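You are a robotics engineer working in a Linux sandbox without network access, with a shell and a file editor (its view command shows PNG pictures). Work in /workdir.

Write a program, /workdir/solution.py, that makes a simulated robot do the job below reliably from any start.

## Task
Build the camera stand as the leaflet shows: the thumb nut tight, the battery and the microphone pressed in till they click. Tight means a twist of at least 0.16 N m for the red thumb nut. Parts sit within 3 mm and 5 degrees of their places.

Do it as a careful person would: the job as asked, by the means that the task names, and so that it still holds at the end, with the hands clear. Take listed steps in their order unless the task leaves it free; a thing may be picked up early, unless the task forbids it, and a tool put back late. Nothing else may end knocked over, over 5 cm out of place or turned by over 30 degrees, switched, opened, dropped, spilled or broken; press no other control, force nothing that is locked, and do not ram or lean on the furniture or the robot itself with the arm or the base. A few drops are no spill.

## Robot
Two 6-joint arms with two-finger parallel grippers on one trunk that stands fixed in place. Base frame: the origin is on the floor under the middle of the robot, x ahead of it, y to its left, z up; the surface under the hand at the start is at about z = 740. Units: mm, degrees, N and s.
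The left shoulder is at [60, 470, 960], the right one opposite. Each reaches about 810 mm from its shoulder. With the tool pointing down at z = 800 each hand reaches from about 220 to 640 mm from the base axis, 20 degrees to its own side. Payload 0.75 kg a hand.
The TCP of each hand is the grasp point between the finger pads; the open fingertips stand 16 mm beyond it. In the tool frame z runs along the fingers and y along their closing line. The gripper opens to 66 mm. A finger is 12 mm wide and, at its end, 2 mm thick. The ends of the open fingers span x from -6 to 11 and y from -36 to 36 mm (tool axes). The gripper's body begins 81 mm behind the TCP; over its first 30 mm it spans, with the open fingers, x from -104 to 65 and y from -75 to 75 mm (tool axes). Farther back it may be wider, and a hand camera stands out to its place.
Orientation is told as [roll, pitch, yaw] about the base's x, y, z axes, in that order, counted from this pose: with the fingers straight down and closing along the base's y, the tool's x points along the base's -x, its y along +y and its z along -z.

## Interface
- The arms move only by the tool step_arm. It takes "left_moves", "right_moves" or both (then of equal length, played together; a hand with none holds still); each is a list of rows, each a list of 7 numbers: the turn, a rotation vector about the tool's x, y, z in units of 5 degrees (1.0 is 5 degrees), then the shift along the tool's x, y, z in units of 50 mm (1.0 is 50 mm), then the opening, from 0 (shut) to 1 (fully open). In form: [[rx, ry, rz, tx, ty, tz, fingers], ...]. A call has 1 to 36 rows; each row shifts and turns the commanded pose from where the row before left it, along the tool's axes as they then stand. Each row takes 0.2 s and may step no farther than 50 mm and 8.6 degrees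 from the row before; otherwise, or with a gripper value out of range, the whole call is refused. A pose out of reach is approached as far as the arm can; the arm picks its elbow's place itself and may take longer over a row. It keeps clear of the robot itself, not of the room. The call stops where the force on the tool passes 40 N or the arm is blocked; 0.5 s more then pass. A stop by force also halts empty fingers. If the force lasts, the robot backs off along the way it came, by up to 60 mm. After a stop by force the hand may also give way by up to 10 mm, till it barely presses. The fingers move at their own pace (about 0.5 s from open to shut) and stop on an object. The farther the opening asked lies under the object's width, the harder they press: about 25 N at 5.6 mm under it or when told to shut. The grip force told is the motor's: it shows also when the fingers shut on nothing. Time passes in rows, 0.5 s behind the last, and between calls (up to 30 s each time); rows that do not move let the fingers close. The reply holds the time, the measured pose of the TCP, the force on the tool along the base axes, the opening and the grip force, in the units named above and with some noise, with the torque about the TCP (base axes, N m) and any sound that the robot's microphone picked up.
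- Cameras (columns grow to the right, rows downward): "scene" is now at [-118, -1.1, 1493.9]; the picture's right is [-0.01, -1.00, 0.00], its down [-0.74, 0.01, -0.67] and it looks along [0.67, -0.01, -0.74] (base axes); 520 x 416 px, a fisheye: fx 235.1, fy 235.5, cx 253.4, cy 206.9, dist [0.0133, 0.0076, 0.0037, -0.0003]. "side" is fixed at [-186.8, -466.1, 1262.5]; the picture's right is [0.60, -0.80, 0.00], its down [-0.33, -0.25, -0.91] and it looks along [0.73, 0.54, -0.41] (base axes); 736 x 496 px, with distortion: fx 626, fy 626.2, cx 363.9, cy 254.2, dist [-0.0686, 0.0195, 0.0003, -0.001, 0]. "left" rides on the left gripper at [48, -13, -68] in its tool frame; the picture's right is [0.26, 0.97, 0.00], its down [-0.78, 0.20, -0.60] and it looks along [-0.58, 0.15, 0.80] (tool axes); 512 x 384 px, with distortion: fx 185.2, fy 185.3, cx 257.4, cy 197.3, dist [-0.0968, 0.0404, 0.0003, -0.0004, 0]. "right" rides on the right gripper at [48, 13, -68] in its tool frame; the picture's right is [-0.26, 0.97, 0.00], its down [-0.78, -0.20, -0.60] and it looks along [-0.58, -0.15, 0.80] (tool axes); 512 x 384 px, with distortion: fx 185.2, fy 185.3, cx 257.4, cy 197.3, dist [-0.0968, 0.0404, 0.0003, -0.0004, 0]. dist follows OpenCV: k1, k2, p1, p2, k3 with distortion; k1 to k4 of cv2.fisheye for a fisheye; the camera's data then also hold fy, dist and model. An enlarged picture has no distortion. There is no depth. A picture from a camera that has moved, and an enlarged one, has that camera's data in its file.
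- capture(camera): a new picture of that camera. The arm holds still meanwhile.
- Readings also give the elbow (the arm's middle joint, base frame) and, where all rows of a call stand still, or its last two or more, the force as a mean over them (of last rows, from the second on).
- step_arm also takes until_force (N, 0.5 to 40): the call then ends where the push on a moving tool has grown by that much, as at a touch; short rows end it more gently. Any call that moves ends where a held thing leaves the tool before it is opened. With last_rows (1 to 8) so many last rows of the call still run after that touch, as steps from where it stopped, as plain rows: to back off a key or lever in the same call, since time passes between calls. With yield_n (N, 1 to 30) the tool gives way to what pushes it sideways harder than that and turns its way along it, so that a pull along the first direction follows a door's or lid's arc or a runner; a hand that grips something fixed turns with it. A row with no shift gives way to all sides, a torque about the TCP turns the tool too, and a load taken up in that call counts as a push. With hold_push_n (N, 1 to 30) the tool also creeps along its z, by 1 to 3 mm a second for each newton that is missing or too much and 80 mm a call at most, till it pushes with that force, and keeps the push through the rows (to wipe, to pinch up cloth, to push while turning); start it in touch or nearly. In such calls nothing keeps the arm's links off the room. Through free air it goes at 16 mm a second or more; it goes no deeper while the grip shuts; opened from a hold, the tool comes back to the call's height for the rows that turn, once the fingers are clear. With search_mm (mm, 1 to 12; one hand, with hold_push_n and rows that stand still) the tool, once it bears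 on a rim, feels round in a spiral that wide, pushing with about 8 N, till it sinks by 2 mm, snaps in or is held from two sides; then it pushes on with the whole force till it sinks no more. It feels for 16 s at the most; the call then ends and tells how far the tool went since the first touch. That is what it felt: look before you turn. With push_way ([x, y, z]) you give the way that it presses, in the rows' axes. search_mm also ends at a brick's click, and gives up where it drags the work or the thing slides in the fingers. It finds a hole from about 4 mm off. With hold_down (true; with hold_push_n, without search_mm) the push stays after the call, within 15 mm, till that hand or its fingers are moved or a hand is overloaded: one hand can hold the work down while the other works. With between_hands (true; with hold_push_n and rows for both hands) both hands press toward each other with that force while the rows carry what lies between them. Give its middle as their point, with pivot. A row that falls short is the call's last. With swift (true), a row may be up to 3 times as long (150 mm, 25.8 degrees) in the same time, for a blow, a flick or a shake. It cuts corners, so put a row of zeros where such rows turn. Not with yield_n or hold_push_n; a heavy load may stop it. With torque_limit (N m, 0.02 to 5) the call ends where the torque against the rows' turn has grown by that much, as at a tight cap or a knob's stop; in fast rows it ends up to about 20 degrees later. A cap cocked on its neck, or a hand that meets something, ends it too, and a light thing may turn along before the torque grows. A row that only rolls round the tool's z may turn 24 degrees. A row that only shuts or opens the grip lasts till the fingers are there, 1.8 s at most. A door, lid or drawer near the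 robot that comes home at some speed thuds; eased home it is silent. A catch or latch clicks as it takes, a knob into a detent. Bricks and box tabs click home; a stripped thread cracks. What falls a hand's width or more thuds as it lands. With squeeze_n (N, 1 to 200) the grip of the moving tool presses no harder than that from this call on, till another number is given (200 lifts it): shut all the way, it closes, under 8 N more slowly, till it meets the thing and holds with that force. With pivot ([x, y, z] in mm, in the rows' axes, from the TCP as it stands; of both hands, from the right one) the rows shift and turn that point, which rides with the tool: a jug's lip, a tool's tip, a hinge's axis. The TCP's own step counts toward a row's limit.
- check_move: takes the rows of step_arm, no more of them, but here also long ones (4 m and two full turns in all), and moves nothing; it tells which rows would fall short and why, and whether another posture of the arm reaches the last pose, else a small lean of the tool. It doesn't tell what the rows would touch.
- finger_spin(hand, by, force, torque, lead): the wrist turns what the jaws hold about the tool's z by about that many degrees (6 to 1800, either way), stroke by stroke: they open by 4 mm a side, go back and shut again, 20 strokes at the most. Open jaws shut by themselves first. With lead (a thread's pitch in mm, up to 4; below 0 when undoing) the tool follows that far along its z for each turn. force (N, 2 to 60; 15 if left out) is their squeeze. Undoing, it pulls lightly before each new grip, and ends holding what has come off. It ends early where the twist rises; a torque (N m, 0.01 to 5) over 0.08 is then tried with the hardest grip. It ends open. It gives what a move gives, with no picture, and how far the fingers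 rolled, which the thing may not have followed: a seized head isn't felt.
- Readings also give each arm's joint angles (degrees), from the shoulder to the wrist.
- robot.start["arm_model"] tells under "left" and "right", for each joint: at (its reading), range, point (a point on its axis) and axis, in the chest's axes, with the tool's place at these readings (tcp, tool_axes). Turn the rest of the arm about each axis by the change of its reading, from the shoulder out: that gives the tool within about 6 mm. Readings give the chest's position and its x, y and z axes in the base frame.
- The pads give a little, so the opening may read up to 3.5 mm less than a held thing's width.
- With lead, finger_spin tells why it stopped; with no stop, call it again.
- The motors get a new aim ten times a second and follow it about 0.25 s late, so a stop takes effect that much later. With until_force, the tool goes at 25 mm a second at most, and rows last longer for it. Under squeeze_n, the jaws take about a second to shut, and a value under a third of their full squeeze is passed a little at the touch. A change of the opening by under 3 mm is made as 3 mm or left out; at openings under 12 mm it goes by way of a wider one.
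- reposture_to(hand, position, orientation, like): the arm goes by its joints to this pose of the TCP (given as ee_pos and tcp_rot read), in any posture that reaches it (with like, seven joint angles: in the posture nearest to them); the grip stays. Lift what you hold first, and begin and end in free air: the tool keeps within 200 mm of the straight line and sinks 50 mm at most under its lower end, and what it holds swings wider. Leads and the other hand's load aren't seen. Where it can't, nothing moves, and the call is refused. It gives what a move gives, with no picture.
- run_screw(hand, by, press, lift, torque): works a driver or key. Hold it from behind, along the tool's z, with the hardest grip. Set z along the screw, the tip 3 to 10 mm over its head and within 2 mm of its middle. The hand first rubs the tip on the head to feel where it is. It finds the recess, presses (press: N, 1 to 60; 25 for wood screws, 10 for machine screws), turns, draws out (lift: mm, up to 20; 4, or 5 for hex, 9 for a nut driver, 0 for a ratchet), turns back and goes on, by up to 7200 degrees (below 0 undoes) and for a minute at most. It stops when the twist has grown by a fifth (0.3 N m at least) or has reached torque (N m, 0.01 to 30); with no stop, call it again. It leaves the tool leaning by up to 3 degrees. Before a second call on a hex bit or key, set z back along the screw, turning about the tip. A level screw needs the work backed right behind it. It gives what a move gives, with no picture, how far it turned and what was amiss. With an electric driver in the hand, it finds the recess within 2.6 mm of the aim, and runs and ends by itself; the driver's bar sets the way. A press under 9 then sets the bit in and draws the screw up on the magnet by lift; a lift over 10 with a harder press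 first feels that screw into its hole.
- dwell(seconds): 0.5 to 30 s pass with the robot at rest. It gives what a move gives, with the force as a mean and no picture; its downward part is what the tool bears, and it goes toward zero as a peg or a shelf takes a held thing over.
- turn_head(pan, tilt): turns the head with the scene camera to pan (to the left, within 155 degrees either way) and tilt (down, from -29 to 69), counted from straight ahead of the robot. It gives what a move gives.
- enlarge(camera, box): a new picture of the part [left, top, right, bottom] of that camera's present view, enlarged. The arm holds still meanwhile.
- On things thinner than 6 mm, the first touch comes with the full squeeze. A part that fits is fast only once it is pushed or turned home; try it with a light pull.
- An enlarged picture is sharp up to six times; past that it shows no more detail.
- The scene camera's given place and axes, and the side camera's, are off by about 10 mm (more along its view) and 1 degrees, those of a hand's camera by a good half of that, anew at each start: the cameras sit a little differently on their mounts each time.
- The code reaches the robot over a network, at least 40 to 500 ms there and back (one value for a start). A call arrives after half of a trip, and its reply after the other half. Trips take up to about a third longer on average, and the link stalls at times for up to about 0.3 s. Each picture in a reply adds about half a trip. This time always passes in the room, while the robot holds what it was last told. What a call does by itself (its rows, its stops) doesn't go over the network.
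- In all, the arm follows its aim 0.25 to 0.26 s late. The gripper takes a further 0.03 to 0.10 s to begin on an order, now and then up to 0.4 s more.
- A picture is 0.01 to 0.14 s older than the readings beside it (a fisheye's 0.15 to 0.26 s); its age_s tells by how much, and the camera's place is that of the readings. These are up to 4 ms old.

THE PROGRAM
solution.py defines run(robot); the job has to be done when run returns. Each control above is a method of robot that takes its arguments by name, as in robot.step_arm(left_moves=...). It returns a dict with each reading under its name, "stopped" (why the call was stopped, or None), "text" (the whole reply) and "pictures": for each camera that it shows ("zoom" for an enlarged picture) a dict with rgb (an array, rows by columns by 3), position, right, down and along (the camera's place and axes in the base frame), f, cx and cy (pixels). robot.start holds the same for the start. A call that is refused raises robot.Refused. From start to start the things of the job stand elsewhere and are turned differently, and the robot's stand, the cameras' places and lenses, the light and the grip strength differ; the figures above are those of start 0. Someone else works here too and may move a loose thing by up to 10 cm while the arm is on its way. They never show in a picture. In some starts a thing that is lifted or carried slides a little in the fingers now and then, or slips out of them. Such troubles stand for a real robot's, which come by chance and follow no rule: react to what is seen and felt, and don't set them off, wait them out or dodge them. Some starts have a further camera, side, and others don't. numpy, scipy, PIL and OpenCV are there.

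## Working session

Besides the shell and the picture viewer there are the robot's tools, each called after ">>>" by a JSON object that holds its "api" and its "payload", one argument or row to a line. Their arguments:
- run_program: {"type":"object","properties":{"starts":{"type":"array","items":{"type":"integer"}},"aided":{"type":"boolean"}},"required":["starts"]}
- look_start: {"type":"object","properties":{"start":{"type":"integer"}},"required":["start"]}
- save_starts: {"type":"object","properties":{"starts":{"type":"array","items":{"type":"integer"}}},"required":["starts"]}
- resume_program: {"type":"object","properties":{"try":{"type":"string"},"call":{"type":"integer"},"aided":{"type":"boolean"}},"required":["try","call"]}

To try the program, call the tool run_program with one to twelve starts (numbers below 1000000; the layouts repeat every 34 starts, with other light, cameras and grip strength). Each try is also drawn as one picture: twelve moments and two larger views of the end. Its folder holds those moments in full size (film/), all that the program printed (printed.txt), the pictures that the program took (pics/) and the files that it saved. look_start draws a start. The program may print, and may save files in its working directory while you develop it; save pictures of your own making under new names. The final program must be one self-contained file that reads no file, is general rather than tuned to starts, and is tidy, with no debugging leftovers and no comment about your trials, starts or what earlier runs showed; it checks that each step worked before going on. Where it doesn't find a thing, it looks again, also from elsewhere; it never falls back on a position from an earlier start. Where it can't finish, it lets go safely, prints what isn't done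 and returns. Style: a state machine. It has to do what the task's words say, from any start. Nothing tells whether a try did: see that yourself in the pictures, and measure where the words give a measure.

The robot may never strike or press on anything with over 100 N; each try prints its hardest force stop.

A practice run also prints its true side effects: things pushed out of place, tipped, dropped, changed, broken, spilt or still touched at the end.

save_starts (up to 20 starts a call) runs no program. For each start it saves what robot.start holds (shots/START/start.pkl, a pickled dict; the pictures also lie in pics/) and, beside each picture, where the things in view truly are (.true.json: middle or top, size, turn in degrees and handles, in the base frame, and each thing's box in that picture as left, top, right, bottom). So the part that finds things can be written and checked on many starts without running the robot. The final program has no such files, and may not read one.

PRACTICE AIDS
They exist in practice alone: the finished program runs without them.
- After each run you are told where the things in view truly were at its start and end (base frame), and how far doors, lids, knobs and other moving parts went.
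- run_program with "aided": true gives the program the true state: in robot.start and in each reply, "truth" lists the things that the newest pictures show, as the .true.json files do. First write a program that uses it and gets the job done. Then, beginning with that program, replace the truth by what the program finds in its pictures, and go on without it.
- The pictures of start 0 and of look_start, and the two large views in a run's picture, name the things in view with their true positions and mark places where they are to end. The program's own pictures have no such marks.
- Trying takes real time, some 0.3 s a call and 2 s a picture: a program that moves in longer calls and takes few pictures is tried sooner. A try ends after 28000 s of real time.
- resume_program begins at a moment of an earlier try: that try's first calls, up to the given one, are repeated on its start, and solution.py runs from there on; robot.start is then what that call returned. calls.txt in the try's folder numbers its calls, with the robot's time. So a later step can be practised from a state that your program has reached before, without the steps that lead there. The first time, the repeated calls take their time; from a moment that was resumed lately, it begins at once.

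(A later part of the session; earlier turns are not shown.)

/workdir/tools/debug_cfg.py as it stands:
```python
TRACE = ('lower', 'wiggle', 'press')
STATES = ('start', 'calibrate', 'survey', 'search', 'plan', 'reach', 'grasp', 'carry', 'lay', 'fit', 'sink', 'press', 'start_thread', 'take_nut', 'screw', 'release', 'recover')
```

>>> {"api": "run_program", "payload": {
  "starts": [0,1,6,9]
}}

```text
start 0: the program ran to its end; ended at 450 s after 205 calls; force stops 0; side effects: none; picture: runs/025_start0/film.png
truly, at the start (base frame, mm): square column middle [598.0, 372.0, 836.0], turned -90.0 degrees; black arm middle [521.0, 245.0, 767.0], turned 0.0 degrees; steel counterweight middle [411.0, -259.0, 761.0], turned -30.0 degrees; ring light middle [562.0, -237.0, 758.0], turned -85.0 degrees; blue camera middle [339.0, 10.0, 761.0], turned 144.0 degrees; orange battery middle [427.0, 361.0, 762.0], turned -17.0 degrees; red thumb nut middle [703.0, -186.0, 747.0], turned 23.0 degrees; microphone middle [612.0, -89.0, 761.0], turned 179.0 degrees; steel foot middle [518.0, 13.0, 771.0], turned -90.0 degrees; project board middle [523.0, 10.0, 759.0], turned -90.0 degrees
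truly, at the end (base frame, mm): square column middle [519.0, 54.0, 846.0], turned -90.0 degrees; black arm middle [519.0, 3.0, 916.0], turned -90.0 degrees; steel counterweight middle [411.0, -259.0, 761.0], turned -30.0 degrees; ring light middle [562.0, -237.0, 758.0], turned -85.0 degrees; blue camera middle [339.0, 10.0, 761.0], turned 144.0 degrees; orange battery middle [518.0, 117.0, 772.0], turned 90.0 degrees; red thumb nut middle [703.0, -186.0, 747.0], turned 23.0 degrees; microphone middle [612.0, -86.0, 761.0], turned 89.0 degrees
Setback: no hand can bring the thumb nut to its place.
Setback: no hand can bring the thumb nut to its place.
Setback: no hand can bring the thumb nut to its place.
Setback: no hand can bring the thumb nut to its place.
seated ['foot', 'batt', 'colu', 'arm'] tries [0, 1, 1, 1, 5, 0, 0, 0, 0] real 439

start 1: the program ran to its end; ended at 1369 s after 671 calls; force stops 0; side effects: none; picture: runs/025_start1/film.png
truly, at the start (base frame, mm): square column middle [598.0, 472.0, 836.0], turned -90.0 degrees; black arm middle [521.0, 345.0, 767.0], turned 0.0 degrees; steel counterweight middle [356.0, -323.0, 752.0], turned 2.0 degrees; ring light middle [632.0, -235.0, 758.0], turned -24.0 degrees; blue camera middle [652.0, 162.0, 770.0], turned -68.0 degrees; orange battery middle [522.0, 555.0, 753.0], turned -157.0 degrees; red thumb nut middle [345.0, -257.0, 747.0], turned -40.0 degrees; microphone middle [419.0, -187.0, 761.0], turned -177.0 degrees; steel foot middle [518.0, 113.0, 771.0], turned -90.0 degrees; project board middle [523.0, 110.0, 759.0], turned -90.0 degrees
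truly, at the end (base frame, mm): square column middle [518.0, 155.0, 846.0], turned -90.0 degrees; black arm middle [517.0, 104.0, 917.0], turned -91.0 degrees; steel counterweight middle [519.0, 216.0, 920.0], turned 110.0 degrees; ring light middle [515.0, 46.0, 915.0], turned 55.0 degrees; blue camera middle [652.0, 162.0, 770.0], turned -68.0 degrees; orange battery middle [518.0, 217.0, 772.0], turned 90.0 degrees; red thumb nut middle [518.0, 155.0, 929.0], turned 118.0 degrees; microphone middle [418.0, -183.0, 761.0], turned 93.0 degrees
Setback: no hand can bring the camera to its place.
Setback: no hand can bring the camera to its place.
Setback: no hand can bring the camera to its place.
Setback: no hand can bring the camera to its place.
seated ['foot', 'batt', 'colu', 'arm', 'thum', 'coun', 'ring'] tries [0, 1, 1, 1, 2, 2, 1, 5, 0] real 1262

start 6: the program ran to its end; ended at 1348 s after 747 calls; force stops 0; side effects: none; picture: runs/025_start6/film.png
truly, at the start (base frame, mm): square column middle [598.0, 322.0, 836.0], turned -90.0 degrees; black arm middle [521.0, 195.0, 767.0], turned 0.0 degrees; steel counterweight middle [408.0, -445.0, 758.0], turned 135.0 degrees; ring light middle [585.0, -265.0, 758.0], turned -90.0 degrees; blue camera middle [377.0, -295.0, 770.0], turned 58.0 degrees; orange battery middle [530.0, 313.0, 762.0], turned 77.0 degrees; red thumb nut middle [357.0, -81.0, 747.0], turned 101.0 degrees; microphone middle [418.0, -378.0, 761.0], turned -24.0 degrees; steel foot middle [518.0, -37.0, 771.0], turned -90.0 degrees; project board middle [523.0, -40.0, 759.0], turned -90.0 degrees
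truly, at the end (base frame, mm): square column middle [519.0, 4.0, 846.0], turned -90.0 degrees; black arm middle [520.0, -48.0, 916.0], turned -89.0 degrees; steel counterweight middle [518.0, 65.0, 921.0], turned -91.0 degrees; ring light middle [522.0, -107.0, 913.0], turned -43.0 degrees; blue camera middle [522.0, -107.0, 912.0], turned 91.0 degrees; orange battery middle [518.0, 67.0, 772.0], turned -90.0 degrees; red thumb nut middle [520.0, 3.0, 929.0], turned 174.0 degrees; microphone middle [522.0, -109.0, 950.0], turned -102.0 degrees
seated ['foot', 'batt', 'colu', 'arm', 'thum', 'coun', 'ring', 'came', 'micr'] tries [0, 1, 1, 1, 1, 1, 1, 1, 1] real 1281

start 9: the program ran to its end; ended at 1542 s after 722 calls; force stops 0; side effects: none; picture: runs/025_start9/film.png
truly, at the start (base frame, mm): square column middle [598.0, 472.0, 836.0], turned -90.0 degrees; black arm middle [521.0, 345.0, 767.0], turned 0.0 degrees; steel counterweight middle [526.0, -302.0, 757.0], turned 105.0 degrees; ring light middle [585.0, -115.0, 758.0], turned -90.0 degrees; blue camera middle [548.0, -230.0, 770.0], turned 12.0 degrees; orange battery middle [349.0, 193.0, 757.0], turned 21.0 degrees; red thumb nut middle [399.0, 17.0, 756.0], turned -63.0 degrees; microphone middle [720.0, -267.0, 752.0], turned 145.0 degrees; steel foot middle [518.0, 113.0, 771.0], turned -90.0 degrees; project board middle [523.0, 110.0, 759.0], turned -90.0 degrees
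truly, at the end (base frame, mm): square column middle [519.0, 154.0, 846.0], turned -90.0 degrees; black arm middle [519.0, 102.0, 916.0], turned -89.0 degrees; steel counterweight middle [519.0, 214.0, 921.0], turned -138.0 degrees; ring light middle [519.0, 44.0, 913.0], turned -139.0 degrees; blue camera middle [520.0, 43.0, 912.0], turned 91.0 degrees; orange battery middle [518.0, 217.0, 772.0], turned 90.0 degrees; red thumb nut middle [519.0, 153.0, 929.0], turned -22.0 degrees; microphone middle [720.0, -267.0, 752.0], turned 145.0 degrees
Setback: the ring light is not where it was.
Setback: no hand can bring the microphone to its place.
Setback: no hand can bring the microphone to its place.
Setback: no hand can bring the microphone to its place.
Setback: no hand can bring the microphone to its place.
seated ['foot', 'batt', 'colu', 'arm', 'thum', 'coun', 'ring', 'came'] tries [0, 1, 1, 1, 1, 2, 3, 1, 5] real 1372
```

View /workdir/runs/025_start6/film.png

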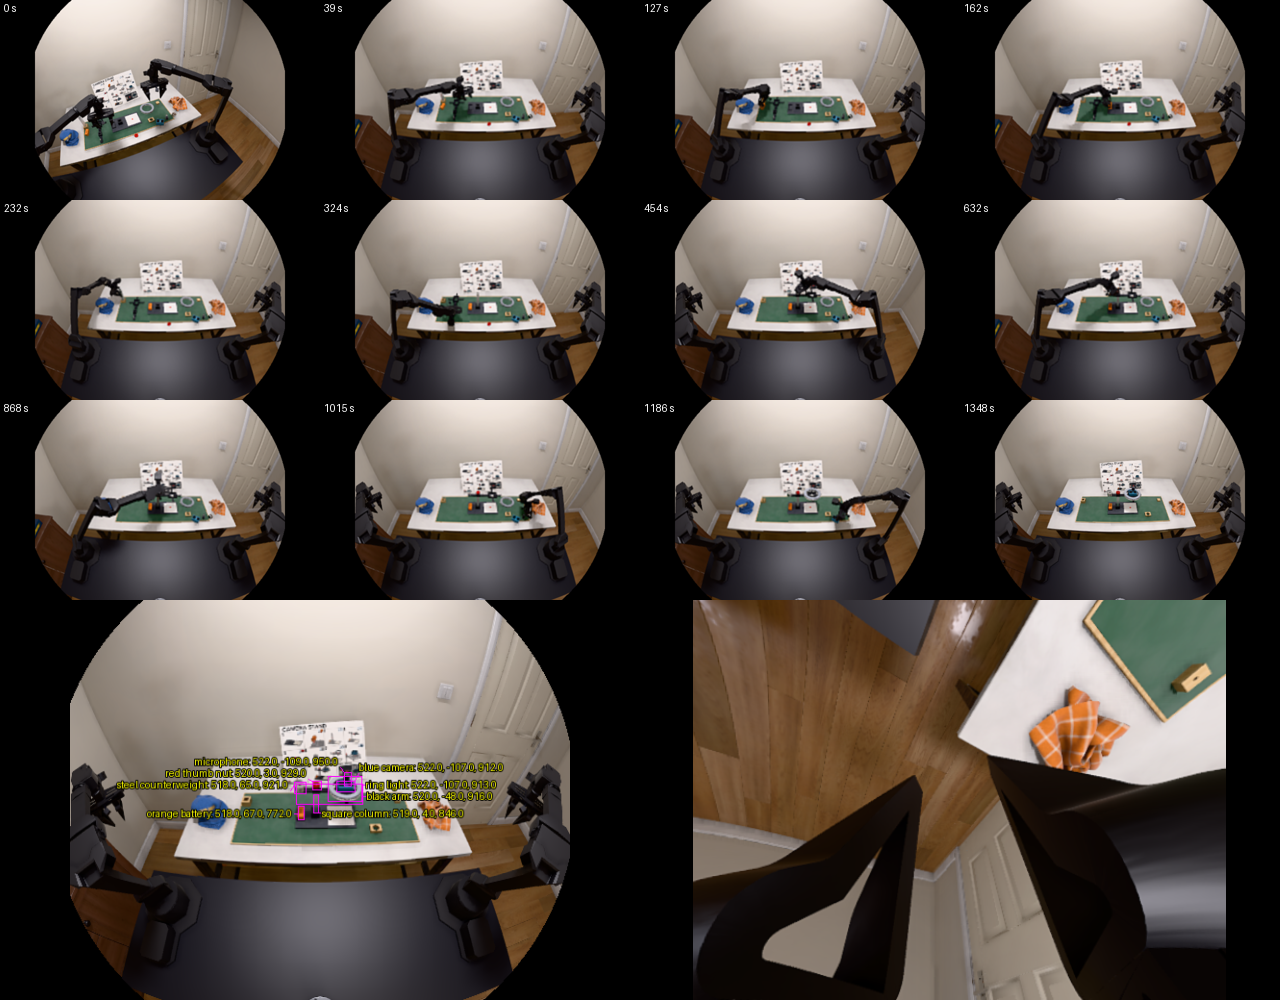

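```bash
cd /workdir && cp solution.py exp/sol025.py; awk '/== plan thumb/{f=1} f' runs/025_start6/log.txt | grep -v -E "weigh#|survey#|fit#|settle|== (reach|grasp|carry|survey|screw|release|sink|fit)" | cut -c8-210
```

```text
 386 == plan thumb nut call 132
 386   move right w 30 final tilts 36 38 [ 67.  43.  94. -54.  48. 118.] [47. 42. 57. -4. 45.  3.]
 417   held: off [ 1.9  0.9 33.2 -0.8  0.2 -0.6] target moved [ 0.6 -3.   0.4  1.   0.1 -0. ] grip [ 2.2 -0.4  2.   0.4 -0.1 -0. ] w 28.9
 424   held: off [ 0.5 -0.5 14.2  0.2  0.  -0. ] target moved [ 0.   0.3  0.  -0.2 -0.1 -0. ] grip [ 2.1 -0.6  2.   0.3 -0.1 -0. ] w 28.9
 441     lower z 11.6 10.0 9.1 8.9 7.8 7.8 7.7 7.7 7.7 | Fz 2 2 2 3 3 5 9 5 8
 441       end [1.6 1.4 7.7] [ 0.8 -0.7  0.1] F [1.5 1.3 8.2] M [-0.15  0.1  -0.01] w 28.9
 441 == start_thread thumb nut call 157
 446     stroke 2160>2120 xyz [-1.3 -0.4  0.4] [-1.2  0.2  0.7] w 28.9 Mz 11 16 at 
 450 == take_nut thumb nut call 162
 462   move left w 30 final tilts 45 45 [ 56.  50.  44. -41.  65.  73.] [ 56.  50.  44. -41.  65.  73.]
 466   at seat: off [-1.   0.1  7.6 -0.2  0.1 -0. ] to turn 2120
 481     stroke 2120>2025 xyz [-2.4  0.7  1.6] [0.1 2.6 1.7] w 28.9 Mz 6 14 20 10 at 
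 500     stroke 2025>1930 xyz [-1.5  0.9  0.9] [0.4 2.  1.4] w 28.9 Mz -4 3 16 13 at 
 520     stroke 1930>1835 xyz [-1.8  2.8 -2.3] [-0.6  3.4 -2.1] w 28.9 Mz 11 10 15 15 at 
 540     stroke 1835>1740 xyz [-1.5  0.7  0.9] [-0.2  2.9  1.4] w 28.5 Mz 10 13 15 16 at 
 548   at seat: off [-0.2 -0.7  6.2  0.2 -0.3 -0. ] to turn 1740
 562     stroke 1740>1645 xyz [-1.7  1.1  0.7] [-0.8  1.8  0.9] w 28.5 Mz 13 8 16 21 at 
 578     stroke 1645>1550 xyz [-0.6 -0.1  2.4] [0.7 1.8 2.6] w 28.5 Mz 6 2 16 17 at 
 592     stroke 1550>1455 xyz [-1.1  0.8 -0.5] [-0.2  2.3 -0.2] w 28.5 Mz 10 9 11 16 at 
 607     stroke 1455>1360 xyz [-1.4  0.9  0.2] [-0.3  2.7  0.4] w 28.5 Mz -3 13 17 20 at 
 614   at seat: off [ 0.4 -0.9  5.1 -0.   0.  -0. ] to turn 1360
 626     stroke 1360>1265 xyz [-2.5  1.8  1.2] [-0.4  2.9  1.4] w 28.5 Mz 6 15 16 16 at 
 642     stroke 1265>1170 xyz [-0.6  0.4  2.3] [1.6 1.4 2.9] w 28.5 Mz 13 7 21 17 at 
 660     stroke 1170>1075 xyz [-0.9  0.4  0.6] [0.4 1.2 1.1] w 28.9 Mz 10 15 15 14 at 
 678     stroke 1075>980 xyz [-0.6  0.7  0.6] [1.2 0.9 1.2] w 28.9 Mz -4 4 17 15 at 
 686   at seat: off [ 0.3 -0.9  3.6  0.2  0.1  0. ] to turn 980
 700     stroke 980>885 xyz [-0.6  0.7  2.1] [1.1 1.9 2.1] w 28.5 Mz 12 10 19 19 at 
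 719     stroke 885>790 xyz [-0.5  0.5  2.2] [0.6 1.1 2.4] w 28.5 Mz 13 11 17 15 at 
 734     stroke 790>695 xyz [-0.1 -0.   0.8] [0.9 1.3 0.9] w 28.5 Mz 10 10 16 18 at 
 750     stroke 695>600 xyz [-0.5  0.6  1.2] [0.8 1.5 1.6] w 28.5 Mz 11 10 19 20 at 
 758   at seat: off [ 0.1 -1.   2.4 -0.1 -0.   0. ] to turn 600
 771     stroke 600>505 xyz [-0.5  0.8  0.8] [0.9 1.9 1.1] w 28.5 Mz 12 10 17 15 at 
 787     stroke 505>410 xyz [-0.2  0.3  1.5] [1.9 0.8 2.2] w 28.5 Mz 7 10 16 17 at 
 804     stroke 410>315 xyz [-0.7  0.6 -0.6] [ 0.7  1.2 -0.3] w 28.9 Mz 10 10 19 12 at 
 820     stroke 315>220 xyz [-0.   1.   0.6] [1.1 2.1 1. ] w 28.9 Mz 2 10 15 20 at 
 827   at seat: off [ 0.3 -1.3  0.9  0.1 -0.  -0. ] to turn 220
 842     stroke 220>125 xyz [-0.5  1.   0.5] [1.8 1.5 1.3] w 28.9 Mz 11 9 14 19 -3 -10 at 
 921     stroke 125>30 xyz [-1.9  1.8  0.5] [0.6 3.4 1.3] w 28.5 Mz 7 9 8 10 14 17 6 8 17 16 17 13 19 16 5 19 16 19 6 14 19 10 15 -4 at 
 944     stroke 30>16 xyz [-0.3  1.   2.3] [0.4 2.4 2.7] w 28.5 Mz 14 18 12 4 16 21 21 23 31 18 31 34 at [ 9.6 10.6 11.2 12.4 13.2]
 951   at seat: off [-1.5 -0.1  0.9 -0.   0.3  0. ] to turn 16
 963   find foot 0.45 [-9.9  0.4 11.6] t0.7 y1
 966 == plan counterweight call 439
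 966   move right w 38 final tilts 44 60 [ 18.  45.  91. -26.  83. 144.] [ 61.  54.  48. -62.  46.  77.]
 993   held: off [ 1.7  3.  46.7 -1.7 -0.7  0.3] target moved [-0.1 -2.7  1.7  1.5 -0.5 -0. ] grip [ 0.  -0.5  2.  -0.1 -2.3  0.3] w 37.4
1001   held: off [-0.5 -1.3 35.7 -0.2 -0.5 -0.5] target moved [ 1.7  0.1  0.5  0.4 -0.2 -0. ] grip [ 0.1 -0.6  2.1 -0.1 -2.7  0.1] w 37.4
1027     lower z 30.0 29.1 26.4 26.5 25.4 24.4 22.9 19.9 17.4 15.2 12.5 9.7 7.5 3.2 1.6 0.7 -0.3 -0.6 -1.2 | Fz 1 1 1 -0 0 0 2 3 4
1027       end [-0.4  2.  -1.2] [-0.3 -1.8  0.8] F [0.7 3.2 4.4] M [-0.19  0.08 -0.06] w 37.4
1034   at seat: off [-0.8 -0.7  0.3 -0.1 -0.9  0. ] to turn 16
1046   find foot 0.45 [-10.1   0.4  11.6] t0.8 y1
1048 == plan ring light call 484
1048   move right w 18.4 final tilts 8 8 [ 26.  46.  75.   2.  53. -39.] [ 39.  38.  58.   4.  82. -71.]
1075   held: off [-0.3  0.9 28.7  1.9 -0.  -0.7] target moved [ 1.8  0.9  4.2 -1.8 -0.2 -0. ] grip [-0.1 -0.2 -0.   0.3  0.1  0.7] w 17.8
1083   held: off [-0.4  0.2 12.6 -0.1  0.2  0.6] target moved [ 0.3 -0.3 -0.  -0.2 -0.2  0. ] grip [ 0.5 -0.1  0.2  0.3  0.3  0.1] w 17.8
1092     lower z 10.9 9.2 8.3 6.1 4.4 3.4 1.3 -0.0 -4.4 | Fz 2 2 1 1 1 1 2 1 5
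1092       end [ 1.5 -0.9 -4.4] [ 0.1  0.  -0.1] F [2.3 1.6 5. ] M [ 0.11  0.04 -0.01] w 17.8
1099   at seat: off [ 0.2 -0.  -0.4  0.7 -0.8  0. ] to turn 16
1108   find foot 0.34 [-9.4  0.3 11. ] t0.5 y0
1110 == plan camera call 511
1110   move right w 42 final tilts 16 15 [ 26.  17. 127.  17.  23. -50.] [ 36.  47.  42.   9.  83. -54.]
1134   held: off [-1.4  0.6 21.5 -0.9  0.5 -0. ] target moved [ 2.6 -1.1  0.5  0.2 -0.2  0.9] grip [ 3.8  0.1  9.3 -0.1  0.8 -0.3] w 41.1
1144   held: off [ 3.5  2.3 29.4  0.8 -1.7  0.1] target moved [-0.1  0.1  0.1  0.1  0.4  0. ] grip [ 3.7 -0.4  9.3 -0.2  0.7 -0.3] w 41.1
1165     lower z 11.1 13.8 12.9 8.6 5.0 3.3 1.5 -1.1 -1.3 -1.4 -1.5 | Fz 1 1 0 1 -2 2 3 6 6
1165       end [ 1.  -1.1 -1.5] [ 0.3 -0.6 -0.1] F [10.   6.2  6.2] M [0.01 0.36 0.12] w 41.1
1174   at seat: off [-0.1  0.1  0.1  0.5 -0.3 -0.4] to turn 16
1186   find foot 0.34 [-9.5  0.4 11. ] t0.5 y0
1188 == plan microphone call 545
1188   move right w 24 final tilts 45 45 [  38.   28.  139. -111.   40.  -15.] [ 27.  34.  67.  42.  64. -78.]
1220   held: off [-1.2  5.6 36.  -0.6  0.6 -0.3] target moved [ 2.4 -3.2 -1.7  1.3  0.3 -0. ] grip [-0.8 -0.   2.1  0.1 -2.1 -0.1] w 22.6
1229   held: off [-0.3 -0.6 17.9  0.3  0.1  0.2] target moved [ 0.1  0.2 -0.1  0.1 -0.2 -0. ] grip [-1.3  0.   2.   0.2 -2.7 -0.1] w 22.6
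1252     lower z 17.5 14.0 12.5 12.2 10.3 10.2 9.6 7.9 3.7 1.4 1.1 0.8 0.2 -0.1 | Fz 1 2 1 2 1 5 6 8 8
1252       end [ 3.2 -0.5 -0.1] [ 1.4 -0.1 -0.7] F [-3.4 -3.5  7.9] M [-0.03  0.07 -0.05] w 22.6
1252 == press microphone call 573
1257     ! step_arm ['heard: snap']
1259     press z -0.6 -2.1 -2.2 | Fz 9 12 14
1259       end [ 3.2 -2.1 -2.2] [ 0.9 -0.4 -0.6] F [ 2.6  1.8 13.5] M [0.24 0.27 0.07] w 22.6
1268   at seat: off [ 0.1 -0.1  0.2  0.2  0.6  0. ] to turn 16
1279   find foot 0.33 [-9.7  0.4 11.3] t0.6 y0
1281 END {'foot': '[0. 0. 0.] t0.0 y0', 'battery': '[ -5.  106.9  19. ] t0.0 y0', 'column': '[-5.  44.8 19. ] t0.0 y0', 'arm': '[ -5.   44.8 159. ] t0.0 y-90', 'thumb nut': '[ -5.   44.8 181.4] t0.0 y-14
```

```bash
cd /workdir && ls && wc -l src/*.py && cat build.sh && ls runs | tail -5
```

```text
build.sh
exp
pics
runs
shots
solution.py
src
start0
tools
    15 src/00_head.py
   119 src/10_geom.py
   123 src/20_mesh.py
   170 src/30_parts.py
   326 src/40_vision.py
   166 src/50_find.py
   334 src/60_arm.py
   310 src/70_plan.py
   567 src/80_job.py
  2130 total
#!/bin/bash
# usage: build.sh -> final;   build.sh dev [STOP_AT] [MAX_TRIES] [state.pkl to resume from] [extra.py] -> with the development wrapper
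cd /workdir
cat src/*.py > solution.py
if [ "$1" = dev ]; then
cat $5 /dev/null >> solution.py
cat >> solution.py <<X
STOP_AT = "$2"; MAX_TRIES = ${3:-99}; RESUME = "$( [ -n "$4" ] && base64 -w0 $4)"
$(cat tools/debug_cfg.py)
X
cat tools/debug.py >> solution.py
fi
python3 -c "exec(open('solution.py').read())" && rm -f log.txt && wc -l solution.py
024_start1
025_start0
025_start1
025_start6
025_start9
```

```bash
cd /workdir && cat src/00_head.py src/1*.py
```

```text
"""Builds the camera stand of the leaflet with two arms.

The parts are known as simple meshes. They are found and followed by fitting those meshes to the
pictures; the fixed board is the reference that calibrates the cameras and the soft arms. A state
machine takes each part through look, pick, (re-lay), fit and check, in the leaflet's order.
Units: mm, degrees, N. Poses are 4 x 4 matrices.
"""
import copy
import functools
import itertools

import cv2
import numpy as np
from scipy.spatial.transform import Rotation

# ---------------------------------------------------------------- geometry

UP = np.array([0.0, 0.0, 1.0])


def unit(v):
    v = np.asarray(v, float)
    return v / np.maximum(np.linalg.norm(v, axis=-1, keepdims=True), 1e-12)


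def skew(v):
    return np.array([[0, -v[2], v[1]], [v[2], 0, -v[0]], [-v[1], v[0], 0.0]])


def exp_rot(w):
    """Rotation matrix of a rotation vector in degrees."""
    angle = np.radians(np.linalg.norm(w))
    K = skew(unit(w))
    return np.eye(3) + np.sin(angle) * K + (1 - np.cos(angle)) * K @ K


def log_rot(R):
    return Rotation.from_matrix(R).as_rotvec(degrees=True)


def axis_rot(axis, degrees):
    """Rotations about x, y or z (axis 0, 1, 2); degrees may be an array."""
    a = np.radians(np.asarray(degrees, float))
    i, j = (axis + 1) % 3, (axis + 2) % 3
    R = np.zeros(a.shape + (3, 3))
    R[..., axis, axis] = 1
    R[..., i, i] = R[..., j, j] = np.cos(a)
    R[..., j, i] = np.sin(a)
    R[..., i, j] = -np.sin(a)
    return R


def rot_x(a):
    return axis_rot(0, a)


def rot_y(a):
    return axis_rot(1, a)


def rot_z(a):
    return axis_rot(2, a)


def rot_between(a, b):
    """The shortest rotation that takes direction a to direction b."""
    axis = np.cross(unit(a), unit(b))
    if np.linalg.norm(axis) < 1e-9:
        axis = np.cross(unit(a), np.eye(3)[1 if abs(unit(a)[1]) < 0.9 else 0])
    return exp_rot(unit(axis) * angle_between(a, b))


def angle_between(a, b):
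    return float(np.degrees(np.arccos(np.clip(unit(a) @ unit(b), -1, 1))))


def frame(R=np.eye(3), p=(0, 0, 0)):
    R, p = np.asarray(R, float), np.asarray(p, float)
    T = np.zeros(np.broadcast_shapes(R.shape[:-2], p.shape[:-1]) + (4, 4))
    T[..., :3, :3], T[..., :3, 3], T[..., 3, 3] = R, p, 1
    return T


def shift(x=0.0, y=0.0, z=0.0):
    return frame(p=(x, y, z))


def inv(T):
    R = np.swapaxes(T[..., :3, :3], -1, -2)
    return frame(R, -(R @ T[..., :3, 3:])[..., 0])


def apply(T, points):
    return np.asarray(points, float) @ T[:3, :3].T + T[:3, 3]


def twist(x, centre):
    """The motion that shifts by x[:3] and turns by x[3:] about centre."""
    R = exp_rot(x[3:])
    return frame(R, centre + x[:3] - R @ centre)


def twist_between(A, B, centre):
    """The twist about centre that takes pose A to pose B."""
    D = B @ inv(A)
    return np.r_[apply(D, centre) - centre, log_rot(D[:3, :3])]


def gap(A, B):
    """Distance and angle between two poses."""
    x = twist_between(A, B, A[:3, 3])
    return float(np.linalg.norm(x[:3])), float(np.linalg.norm(x[3:]))


def blend(A, B, t):
    return twist(t * twist_between(A, B, A[:3, 3]), A[:3, 3]) @ A


def spread(mm, degrees):
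    """Covariance of a twist with these standard deviations."""
    return np.diag(np.r_[np.broadcast_to(mm, 3), np.broadcast_to(degrees, 3)].astype(float) ** 2)


def carried(covariance, T, centre):
    """A covariance given in the axes of frame T and about its origin, as one about centre in the world."""
    R = T[:3, :3]
    A = np.block([[R, np.radians(skew(T[:3, 3] - centre)) @ R], [np.zeros((3, 3)), R]])
    return A @ covariance @ A.T


def cube(middle, half):
    return middle + np.array(list(itertools.product((-1, 1), repeat=3))) * half
```

```bash
cd /workdir && cat src/20_mesh.py src/30_parts.py
```

```text
# ---------------------------------------------------------------- meshes

def rect(half_x, half_y, z, x=0.0, y=0.0):
    return np.array([[x + i * half_x, y + j * half_y, z] for i, j in ((1, 1), (-1, 1), (-1, -1), (1, -1))], float)


def octagon(half_x, half_y, cut, z):
    """A rectangle with its corners cut off."""
    quarter = np.array([[half_x, half_y - cut, z], [half_x - cut, half_y, z]], float)
    half = np.r_[quarter, quarter[::-1] * [-1, 1, 1]]
    return np.r_[half, half * [-1, -1, 1]]


def circle(radius, z, x=0.0, y=0.0, n=32):
    a = np.arange(n) * 2 * np.pi / n
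    return np.c_[x + radius * np.cos(a), y + radius * np.sin(a), np.full(n, float(z))]


class Mesh:
    """Quads with a colour each, and the edges between them."""

    def __init__(self):
        self.quads, self.normals, self.colours = np.zeros((0, 4, 3)), np.zeros((0, 3)), np.zeros(0, int)
        self.ends, self.sides, self.sharp = np.zeros((0, 2, 3)), np.zeros((0, 2), int), np.zeros(0, bool)

    def loft(self, colour, *rings, hollow=False, edges=True):
        """Adds a solid through these outlines: up its outside, and down the inside if it is hollow."""
        rings = list(rings)
        if hollow:
            rings.append(rings[0])
        else:
            rings = [rings[0] * 0 + rings[0].mean(0)] + rings + [rings[-1] * 0 + rings[-1].mean(0)]
        R = np.array(rings)
        S = np.roll(R, -1, 1)
        quads = np.stack([R[:-1], S[:-1], S[1:], R[1:]], 2)
        normals = unit(np.cross(quads[:, :, 2] - quads[:, :, 0], quads[:, :, 3] - quads[:, :, 1]))
        index = len(self.quads) + np.arange(quads[..., 0, 0].size).reshape(quads.shape[:2])
        self.quads = np.concatenate([self.quads, quads.reshape(-1, 4, 3)])
        self.normals = np.concatenate([self.normals, normals.reshape(-1, 3)])
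        self.colours = np.r_[self.colours, np.full(index.size, colour)]
        if edges:
            ends = np.concatenate([quads[:, :, [0, 1]], quads[:, :, [0, 3]]]).reshape(-1, 2, 3)
            beside = np.concatenate([np.roll(index, 1, 0), np.roll(index, 1, 1)])
            sides = np.c_[np.tile(index.ravel(), 2), beside.ravel()]
            bend = np.sum(self.normals[sides[:, 0]] * self.normals[sides[:, 1]], 1)
            keep = (np.linalg.norm(ends[:, 1] - ends[:, 0], axis=1) > 1e-6) & (bend < 0.99999)
            self.ends = np.concatenate([self.ends, ends[keep]])
            self.sides = np.concatenate([self.sides, sides[keep]])
            self.sharp = np.r_[self.sharp, bend[keep] < 0.94]
        return self

    def box(self, colour, x0, x1, y0, y1, z0, z1, **options):
        half, middle = (abs(x1 - x0) / 2, abs(y1 - y0) / 2), ((x0 + x1) / 2, (y0 + y1) / 2)
        return self.loft(colour, rect(*half, z0, *middle), rect(*half, z1, *middle), **options)

    def lathe(self, colour, *profile, x=0.0, y=0.0, n=32, **options):
        return self.loft(colour, *[circle(r, z, x, y, n) for r, z in profile], **options)

    def stack(self, colour, *profile, x=0.0, y=0.0, **options):
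        return self.loft(colour, *[rect(a, b, z, x, y) for a, b, z in profile], **options)

    def block(self, colour, half_x, half_y, z0, z1, bevel):
        """Adds a box with all its edges bevelled."""
        end, side = (half_x - bevel, half_y - bevel, 0.01), (half_x, half_y, bevel)
        return self.loft(colour, octagon(*end, z0), octagon(*side, z0 + bevel), octagon(*side, z1 - bevel),
                         octagon(*end, z1))

    def decal(self, colour, outline):
        """Adds a flat print; its outline is an edge wherever it faces the camera."""
        first = len(self.quads)
        following = np.roll(outline, -1, 0)
        middle = outline * 0 + outline.mean(0)
        self.quads = np.concatenate([self.quads, np.stack([outline, following, middle, middle], 1)])
        self.normals = np.concatenate([self.normals, unit(np.cross(outline - middle, following - middle))])
        self.colours = np.r_[self.colours, np.full(len(outline), colour)]
        self.ends = np.concatenate([self.ends, np.stack([outline, following], 1)])
        self.sides = np.concatenate([self.sides, np.repeat(first + np.arange(len(outline)), 2).reshape(-1, 2)])
        self.sharp = np.r_[self.sharp, np.ones(len(outline), bool)]
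        return self

    def surface(self, spacing):
        """Points spread over the surface, and the quad that each lies on."""
        q = self.quads
        area = np.linalg.norm(np.cross(q[:, 2] - q[:, 0], q[:, 3] - q[:, 1]), axis=1) / 2
        count = int(area.sum() / spacing ** 2) + 1
        k = np.arange(count) + 0.5
        which = np.searchsorted(np.cumsum(area), k * area.sum() / count)
        q = q[which]
        w0, w1 = np.linalg.norm(q[:, 1] - q[:, 0], axis=1), np.linalg.norm(q[:, 2] - q[:, 3], axis=1)
        u, t = (k * 0.7548777 % 1)[:, None], k * 0.5698403 % 1
        v = (t * (w0 + w1) / (w0 + np.sqrt(w0 ** 2 + t * (w1 ** 2 - w0 ** 2)) + 1e-9))[:, None]
        return (q[:, 0] * (1 - u) + q[:, 1] * u) * (1 - v) + (q[:, 3] * (1 - u) + q[:, 2] * u) * v, which


def cast(rays, solids):
    """Depth (in ray lengths) at which rays from the origin first meet the (mesh, pose) pairs,
    with the number of that pair and of its quad."""
    rays = np.asarray(rays, np.float32)
    depth = np.full(len(rays), np.inf, np.float32)
    owner, face = np.full(len(rays), -1), np.zeros(len(rays), int)
    for number, (mesh, T) in enumerate(solids):
        quads, normals = apply(T, mesh.quads), mesh.normals @ T[:3, :3].T
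        offset = np.sum(quads[:, 0] * normals, 1)
        front = np.flatnonzero(offset < -1e-6)
        if not len(front):
            continue
        middle = (quads.max((0, 1)) + quads.min((0, 1))) / 2
        radius = np.linalg.norm(quads - middle, axis=2).max()
        near = np.flatnonzero(np.linalg.norm(np.cross(unit(rays), middle), axis=1) < radius)
        quads = quads[front]
        walls = np.cross(np.roll(quads, -1, 1), quads).astype(np.float32)
        inside = np.ones((len(near), len(front)), bool)
        for k in range(4):
            inside &= rays[near] @ walls[:, k].T >= -1e-4
        i, j = np.nonzero(inside)
        i, j = near[i], front[j]
        d = offset[j] / np.minimum(np.sum(rays[i] * normals[j], 1), -1e-9)
        order = np.argsort(-d)
        order = order[d[order] < depth[i[order]]]
        depth[i[order]], owner[i[order]], face[i[order]] = d[order], number, j[order]
    return depth, owner, face


# ---------------------------------------------------------------- the kit
# The world frame is the board's: its origin lies on the table under the board's middle, x points
# away from the robot and y to its left.

WOOD, GREEN, BLACK, WHITE, RED, ORANGE, BLUE, STEEL, GLASS, NAVY = range(10)
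MAT, FOOT = 9.0, 19.0
SOCKET, TRAY, GRID = (-5.0, 44.8), (-5.0, 106.9), (-5.0, -63.6)
COLUMN_HOLDER = (75.0, 362.0)
CRADLE, PIN = 110.2, -62.1
# Flat tops of the board and of what is fixed on it: x, y, half sizes, height.
TERRACES = [(0, 0, 150, 395, MAT), (-5, 2.5, 68, 127.5, FOOT), (*SOCKET, 19, 19, 53), (*TRAY, 32, 17, 29),
            (-79.6, -206.3, 18, 24, 24.5), (85.3, -345.7, 14, 14, 27), (*COLUMN_HOLDER, 20, 20, 39)]


def ground(points, margin=0.0, terraces=TERRACES):
    """Height of the table or the board under these points."""
    height = np.zeros(np.shape(points)[:-1])
    for x, y, half_x, half_y, top in terraces:
        over = (np.abs(points[..., 0] - x) < half_x + margin) & (np.abs(points[..., 1] - y) < half_y + margin)
        height[over] = top
    return height


def floor(points):
    """The same without the small things that stand on the board."""
    return ground(points, terraces=TERRACES[:2])


def board_mesh():
    mesh = Mesh().box(WOOD, -150, 150, -395, 395, 0, 7.2).decal(GREEN, rect(144, 389.2, MAT - 0.3))
    for x, y, half_x, half_y, top in TERRACES[4:]:
        mesh.stack(WOOD, (half_x, half_y, MAT), (half_x, half_y, top), x=x, y=y)
    return mesh.decal(WOOD, circle(13.9, TERRACES[4][4] + 0.1, *TERRACES[4][:2]))


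def foot_mesh():
    mesh = Mesh().stack(BLACK, (68, 127.5, MAT), (68, 127.5, FOOT - 1), (67, 126.5, FOOT), x=-5, y=2.5)
    mesh.decal(WHITE, rect(55.7, 55.7, FOOT + 0.1, *GRID)).decal(RED, circle(6.5, FOOT + 0.2, *GRID, n=16))
    mesh.stack(BLACK, (18.9, 18.9, FOOT), (18.9, 18.9, 53), (11.7, 11.7, 53), (10.3, 10.3, 51.6), (10.3, 10.3, FOOT),
               x=SOCKET[0], y=SOCKET[1], hollow=True)
    return mesh.stack(BLACK, (32.1, 16.9, FOOT), (32.1, 16.9, 28.8), (29.6, 14.6, 28.8), (28.3, 13.3, 27.5),
                      (28.3, 13.3, FOOT), x=TRAY[0], y=TRAY[1], hollow=True)


def column_mesh():
    mesh = Mesh().stack(STEEL, (10, 10, 0), (10, 10, 140))
    mesh.stack(STEEL, (7.05, 7.05, 140), (7.05, 7.05, 160.4), (5.5, 5.5, 162))
    return mesh.lathe(STEEL, (4, 162), (4, 173), (3, 174), n=16)


def arm_mesh():
    mesh = Mesh().box(BLACK, -77.8, -14.9, -10.8, 10.8, 0, 7.2).box(BLACK, 14.9, CRADLE - 33.9, -10.8, 10.8, 0, 7.2)
    mesh.stack(BLACK, (14.9, 14.9, 0), (14.9, 14.9, 22), (7.3, 7.3, 22), (7.3, 7.3, 0), hollow=True)
    mesh.lathe(STEEL, (4.05, 7.2), (4.05, 33.2), (2.7, 37), x=PIN, n=16)
    mesh.stack(BLACK, (33.9, 24.9, 0), (33.9, 24.9, 17.2), (32, 23, 17.2), (30.5, 21.5, 15.7), (30.5, 21.5, 0),
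               x=CRADLE, hollow=True)
    a = np.radians(np.arange(0, 360, 15))
    hole = np.c_[np.cos(a), np.sin(a), 0 * a]
    rim = hole / np.maximum(np.abs(hole[:, :1]) / 30.5, np.abs(hole[:, 1:2]) / 21.5) + [CRADLE, 0, 0]
    hole = 14.8 * hole + [CRADLE, 0, 0]
    mesh.loft(BLACK, rim, rim + 6.9 * UP, hole + 6.9 * UP, hole, hollow=True, edges=False)
    mesh.lathe(BLACK, (14.81, 0), (14.81, 6.9), (14.8, 6.9), (14.8, 0), x=CRADLE, n=24, hollow=True)
    for turn, inner in ((0, 33.9), (90, 24.9), (180, None), (270, 24.9)):
        T = frame(rot_z(turn), (CRADLE, 0, 0))
        if inner:
            mesh.loft(BLACK, *[apply(T, rect((69 - inner) / 2, 5.8, z, (69 + inner) / 2)) for z in (0, 7)])
        mesh.loft(BLACK, *[apply(T, rect(half, 5.8, z, 69 - half)) for half, z in ((2.2, 7), (2.2, 13.8), (1, 16))])
    return mesh


def camera_mesh():
    mesh = Mesh().block(BLUE, 30, 21, 13, 43, 1.5).lathe(BLACK, (10.5, 0), (12, 1.5), (12, 13))
    mesh.decal(GLASS, rect(10, 14.9, 43.1, 17.1)).decal(GLASS, rect(10, 14.9, 43.1, -17.1))
    return mesh.decal(STEEL, circle(4.1, 43.1, n=16)).decal(BLACK, circle(2.4, 43.2, n=16))


def microphone_mesh():
    mesh = Mesh().lathe(WOOD, (0.8, 0), (1.7, 1.5), (1.7, 14), n=12).lathe(STEEL, (8, 14), (8, 34), n=24)
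    return mesh.lathe(BLACK, (8.7, 34), (12, 37.3), (12, 54), (8.3, 60), n=24)


def tube_mesh(colour, *profile, n=32):
    return Mesh().lathe(colour, *profile, hollow=True, n=n)


def nut_mesh():
    return tube_mesh(RED, (9.5, 0), (9.5, 4.4), (15, 4.5), (15, 14.55), (14.55, 15), (4.75, 15), (4.3, 14.55), (4.3, 0),
                     n=40)


class Part:
    """A part of the kit, and what is known of it at present.

    anchor: the middle of its main patch of colour. order: how many turns about its z leave it the same.
    ups: its directions that can point up when it lies about; the steady ones come first.
    pinches: (point, closing axis, width) for the fingertips. seat: its pose on the part named base.
    travel: how far it moves from the first touch to its seat. fastening: what is done to it there.
    """

    def __init__(self, name, mesh, colour, anchor, order, ups, steady, pinches, base, seat, travel, fastening=None):
        self.name, self.mesh, self.colour, self.anchor = name, mesh, colour, np.array(anchor, float)
        self.order, self.ups, self.steady, self.pinches = order, unit(ups), steady, pinches
        self.base, self.seat, self.travel, self.fastening = base, seat, travel, fastening
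        self.corners = np.unique(mesh.quads.reshape(-1, 3).round(2), axis=0)
        self.skin = mesh.surface(3.0)[0]
        self.dabs, faces = mesh.surface(3.0 * np.sqrt(len(self.skin) / 150))
        self.dab_colours = mesh.colours[faces]
        self.radius = np.linalg.norm(self.corners - self.anchor, axis=1).max()
        self.twins = frame(rot_z(np.arange(order) * 360 / order))
        self.rise = max(45.0, travel + 25)
        self.entry = 2.0 if fastening == "thread" else 4.0
        self.sway = 2.0 if name in ("ring light", "thumb nut") else 0.8
        self.play = spread(0.3, 0.7) if base else spread((0.7, 0.7, 0.05), (0.05, 0.05, 0.3))
        self.pose = None
        self.threaded = self.seated = False

    @property
    def round(self):
        return self.order > 4

    def middle(self, pose=None):
        return apply(self.pose if pose is None else pose, self.anchor)

    def lying(self, up, yaw, x, y):
        """Its pose when it lies with its anchor over x, y."""
        R = rot_z(yaw) @ rot_between(up, UP)
        height = floor(np.array([x, y])) - ((self.corners - self.anchor) @ R[2]).min()
        return frame(R, (x, y, height)) @ shift(*-self.anchor)

    def yaws(self, up, step):
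        """The turns about the vertical that give different looks."""
        if up[2] > 0.999:
            return [0.0] if self.round else np.arange(0, 360 / self.order, step)
        return np.arange(0, 360, step)

    def nearest_twin(self, pose, like):
        """Of the poses that look the same as pose, the one nearest to like."""
        M = pose[:3, :3].T @ like[:3, :3]
        turn = np.degrees(np.arctan2(M[1, 0] - M[0, 1], M[0, 0] + M[1, 1]))
        if not self.round:
            turn = np.round(turn * self.order / 360) * 360 / self.order
        return pose @ frame(rot_z(turn))


def make_kit():
    """The parts in the leaflet's order."""
    X, Y, Z = np.eye(3)
    return [
        Part("foot", foot_mesh(), BLACK, (-5, 2.5, FOOT), 1, [Z], 1, [], None, np.eye(4), 0),
        Part("battery", Mesh().block(ORANGE, 28, 13, 0, 26, 1.3), ORANGE, (0, 0, 13), 2, [Z, Y, X, -Z], 2,
             [((0, 0, 21), Y, 26), ((0, 0, 21), X, 56), ((0, 0, 13), X, 56), ((0, 0, 13), Z, 26)],
             "foot", shift(*TRAY, FOOT), 10, "click"),
        Part("column", column_mesh(), STEEL, (0, 0, 80), 4, [Z, X], 2,
             [((0, 0, 85), Y, 20), ((0, 0, 120), Y, 20)], "foot", shift(*SOCKET, FOOT), 34),
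        Part("arm", arm_mesh(), BLACK, (CRADLE, 0, 9), 1, [Z], 1,
             [((0, 0, 13), Y, 30), ((0, 0, 18), X, 30)], "column", frame(rot_z(-90), (0, 0, 140)), 22),
        Part("thumb nut", nut_mesh(), RED, (0, 0, 9), 24, [Z, X], 1,
             [((0, 0, 11.5), Y, 30)], "column", shift(0, 0, 162.4), 11.6, "thread"),
        Part("counterweight", tube_mesh(STEEL, (19, 0), (19, 24), (5.5, 24), (4.3, 22.8), (4.3, 0)), STEEL,
             (0, 0, 12), 24, [Z, X], 1, [((0, 0, 14), Y, 38)], "arm", shift(PIN, 0, 7.2), 30),
        Part("ring light", tube_mesh(STEEL, (64, 0), (64, 17), (63, 18), (46.6, 18), (45.6, 17), (45.6, 0), n=64),
             STEEL, (0, 0, 14), 36, [Z], 1, [((0, 54.8, 13), Y, 18.4)], "arm", shift(CRADLE, 0, 7), 9),
        Part("camera", camera_mesh(), BLUE, (0, 0, 28), 2, [Z, Y, X, -Z, (0, 0.81, 0.59), (0.58, 0, 0.81)], 3,
             [((0, 0, 34), Y, 42), ((0, 0, 34), X, 60), ((0, 0, 28), X, 60)],
             "arm", shift(CRADLE, 0, -6.1), 10.3),
        Part("microphone", microphone_mesh(), BLACK, (0, 0, 46), 24, [X, (0.95, 0, -0.3), (0.75, 0, 0.66), Z], 1,
             [((0, 0, 44), Y, 24)], "camera", shift(0, 0, 29), 14, "click"),
    ]
```

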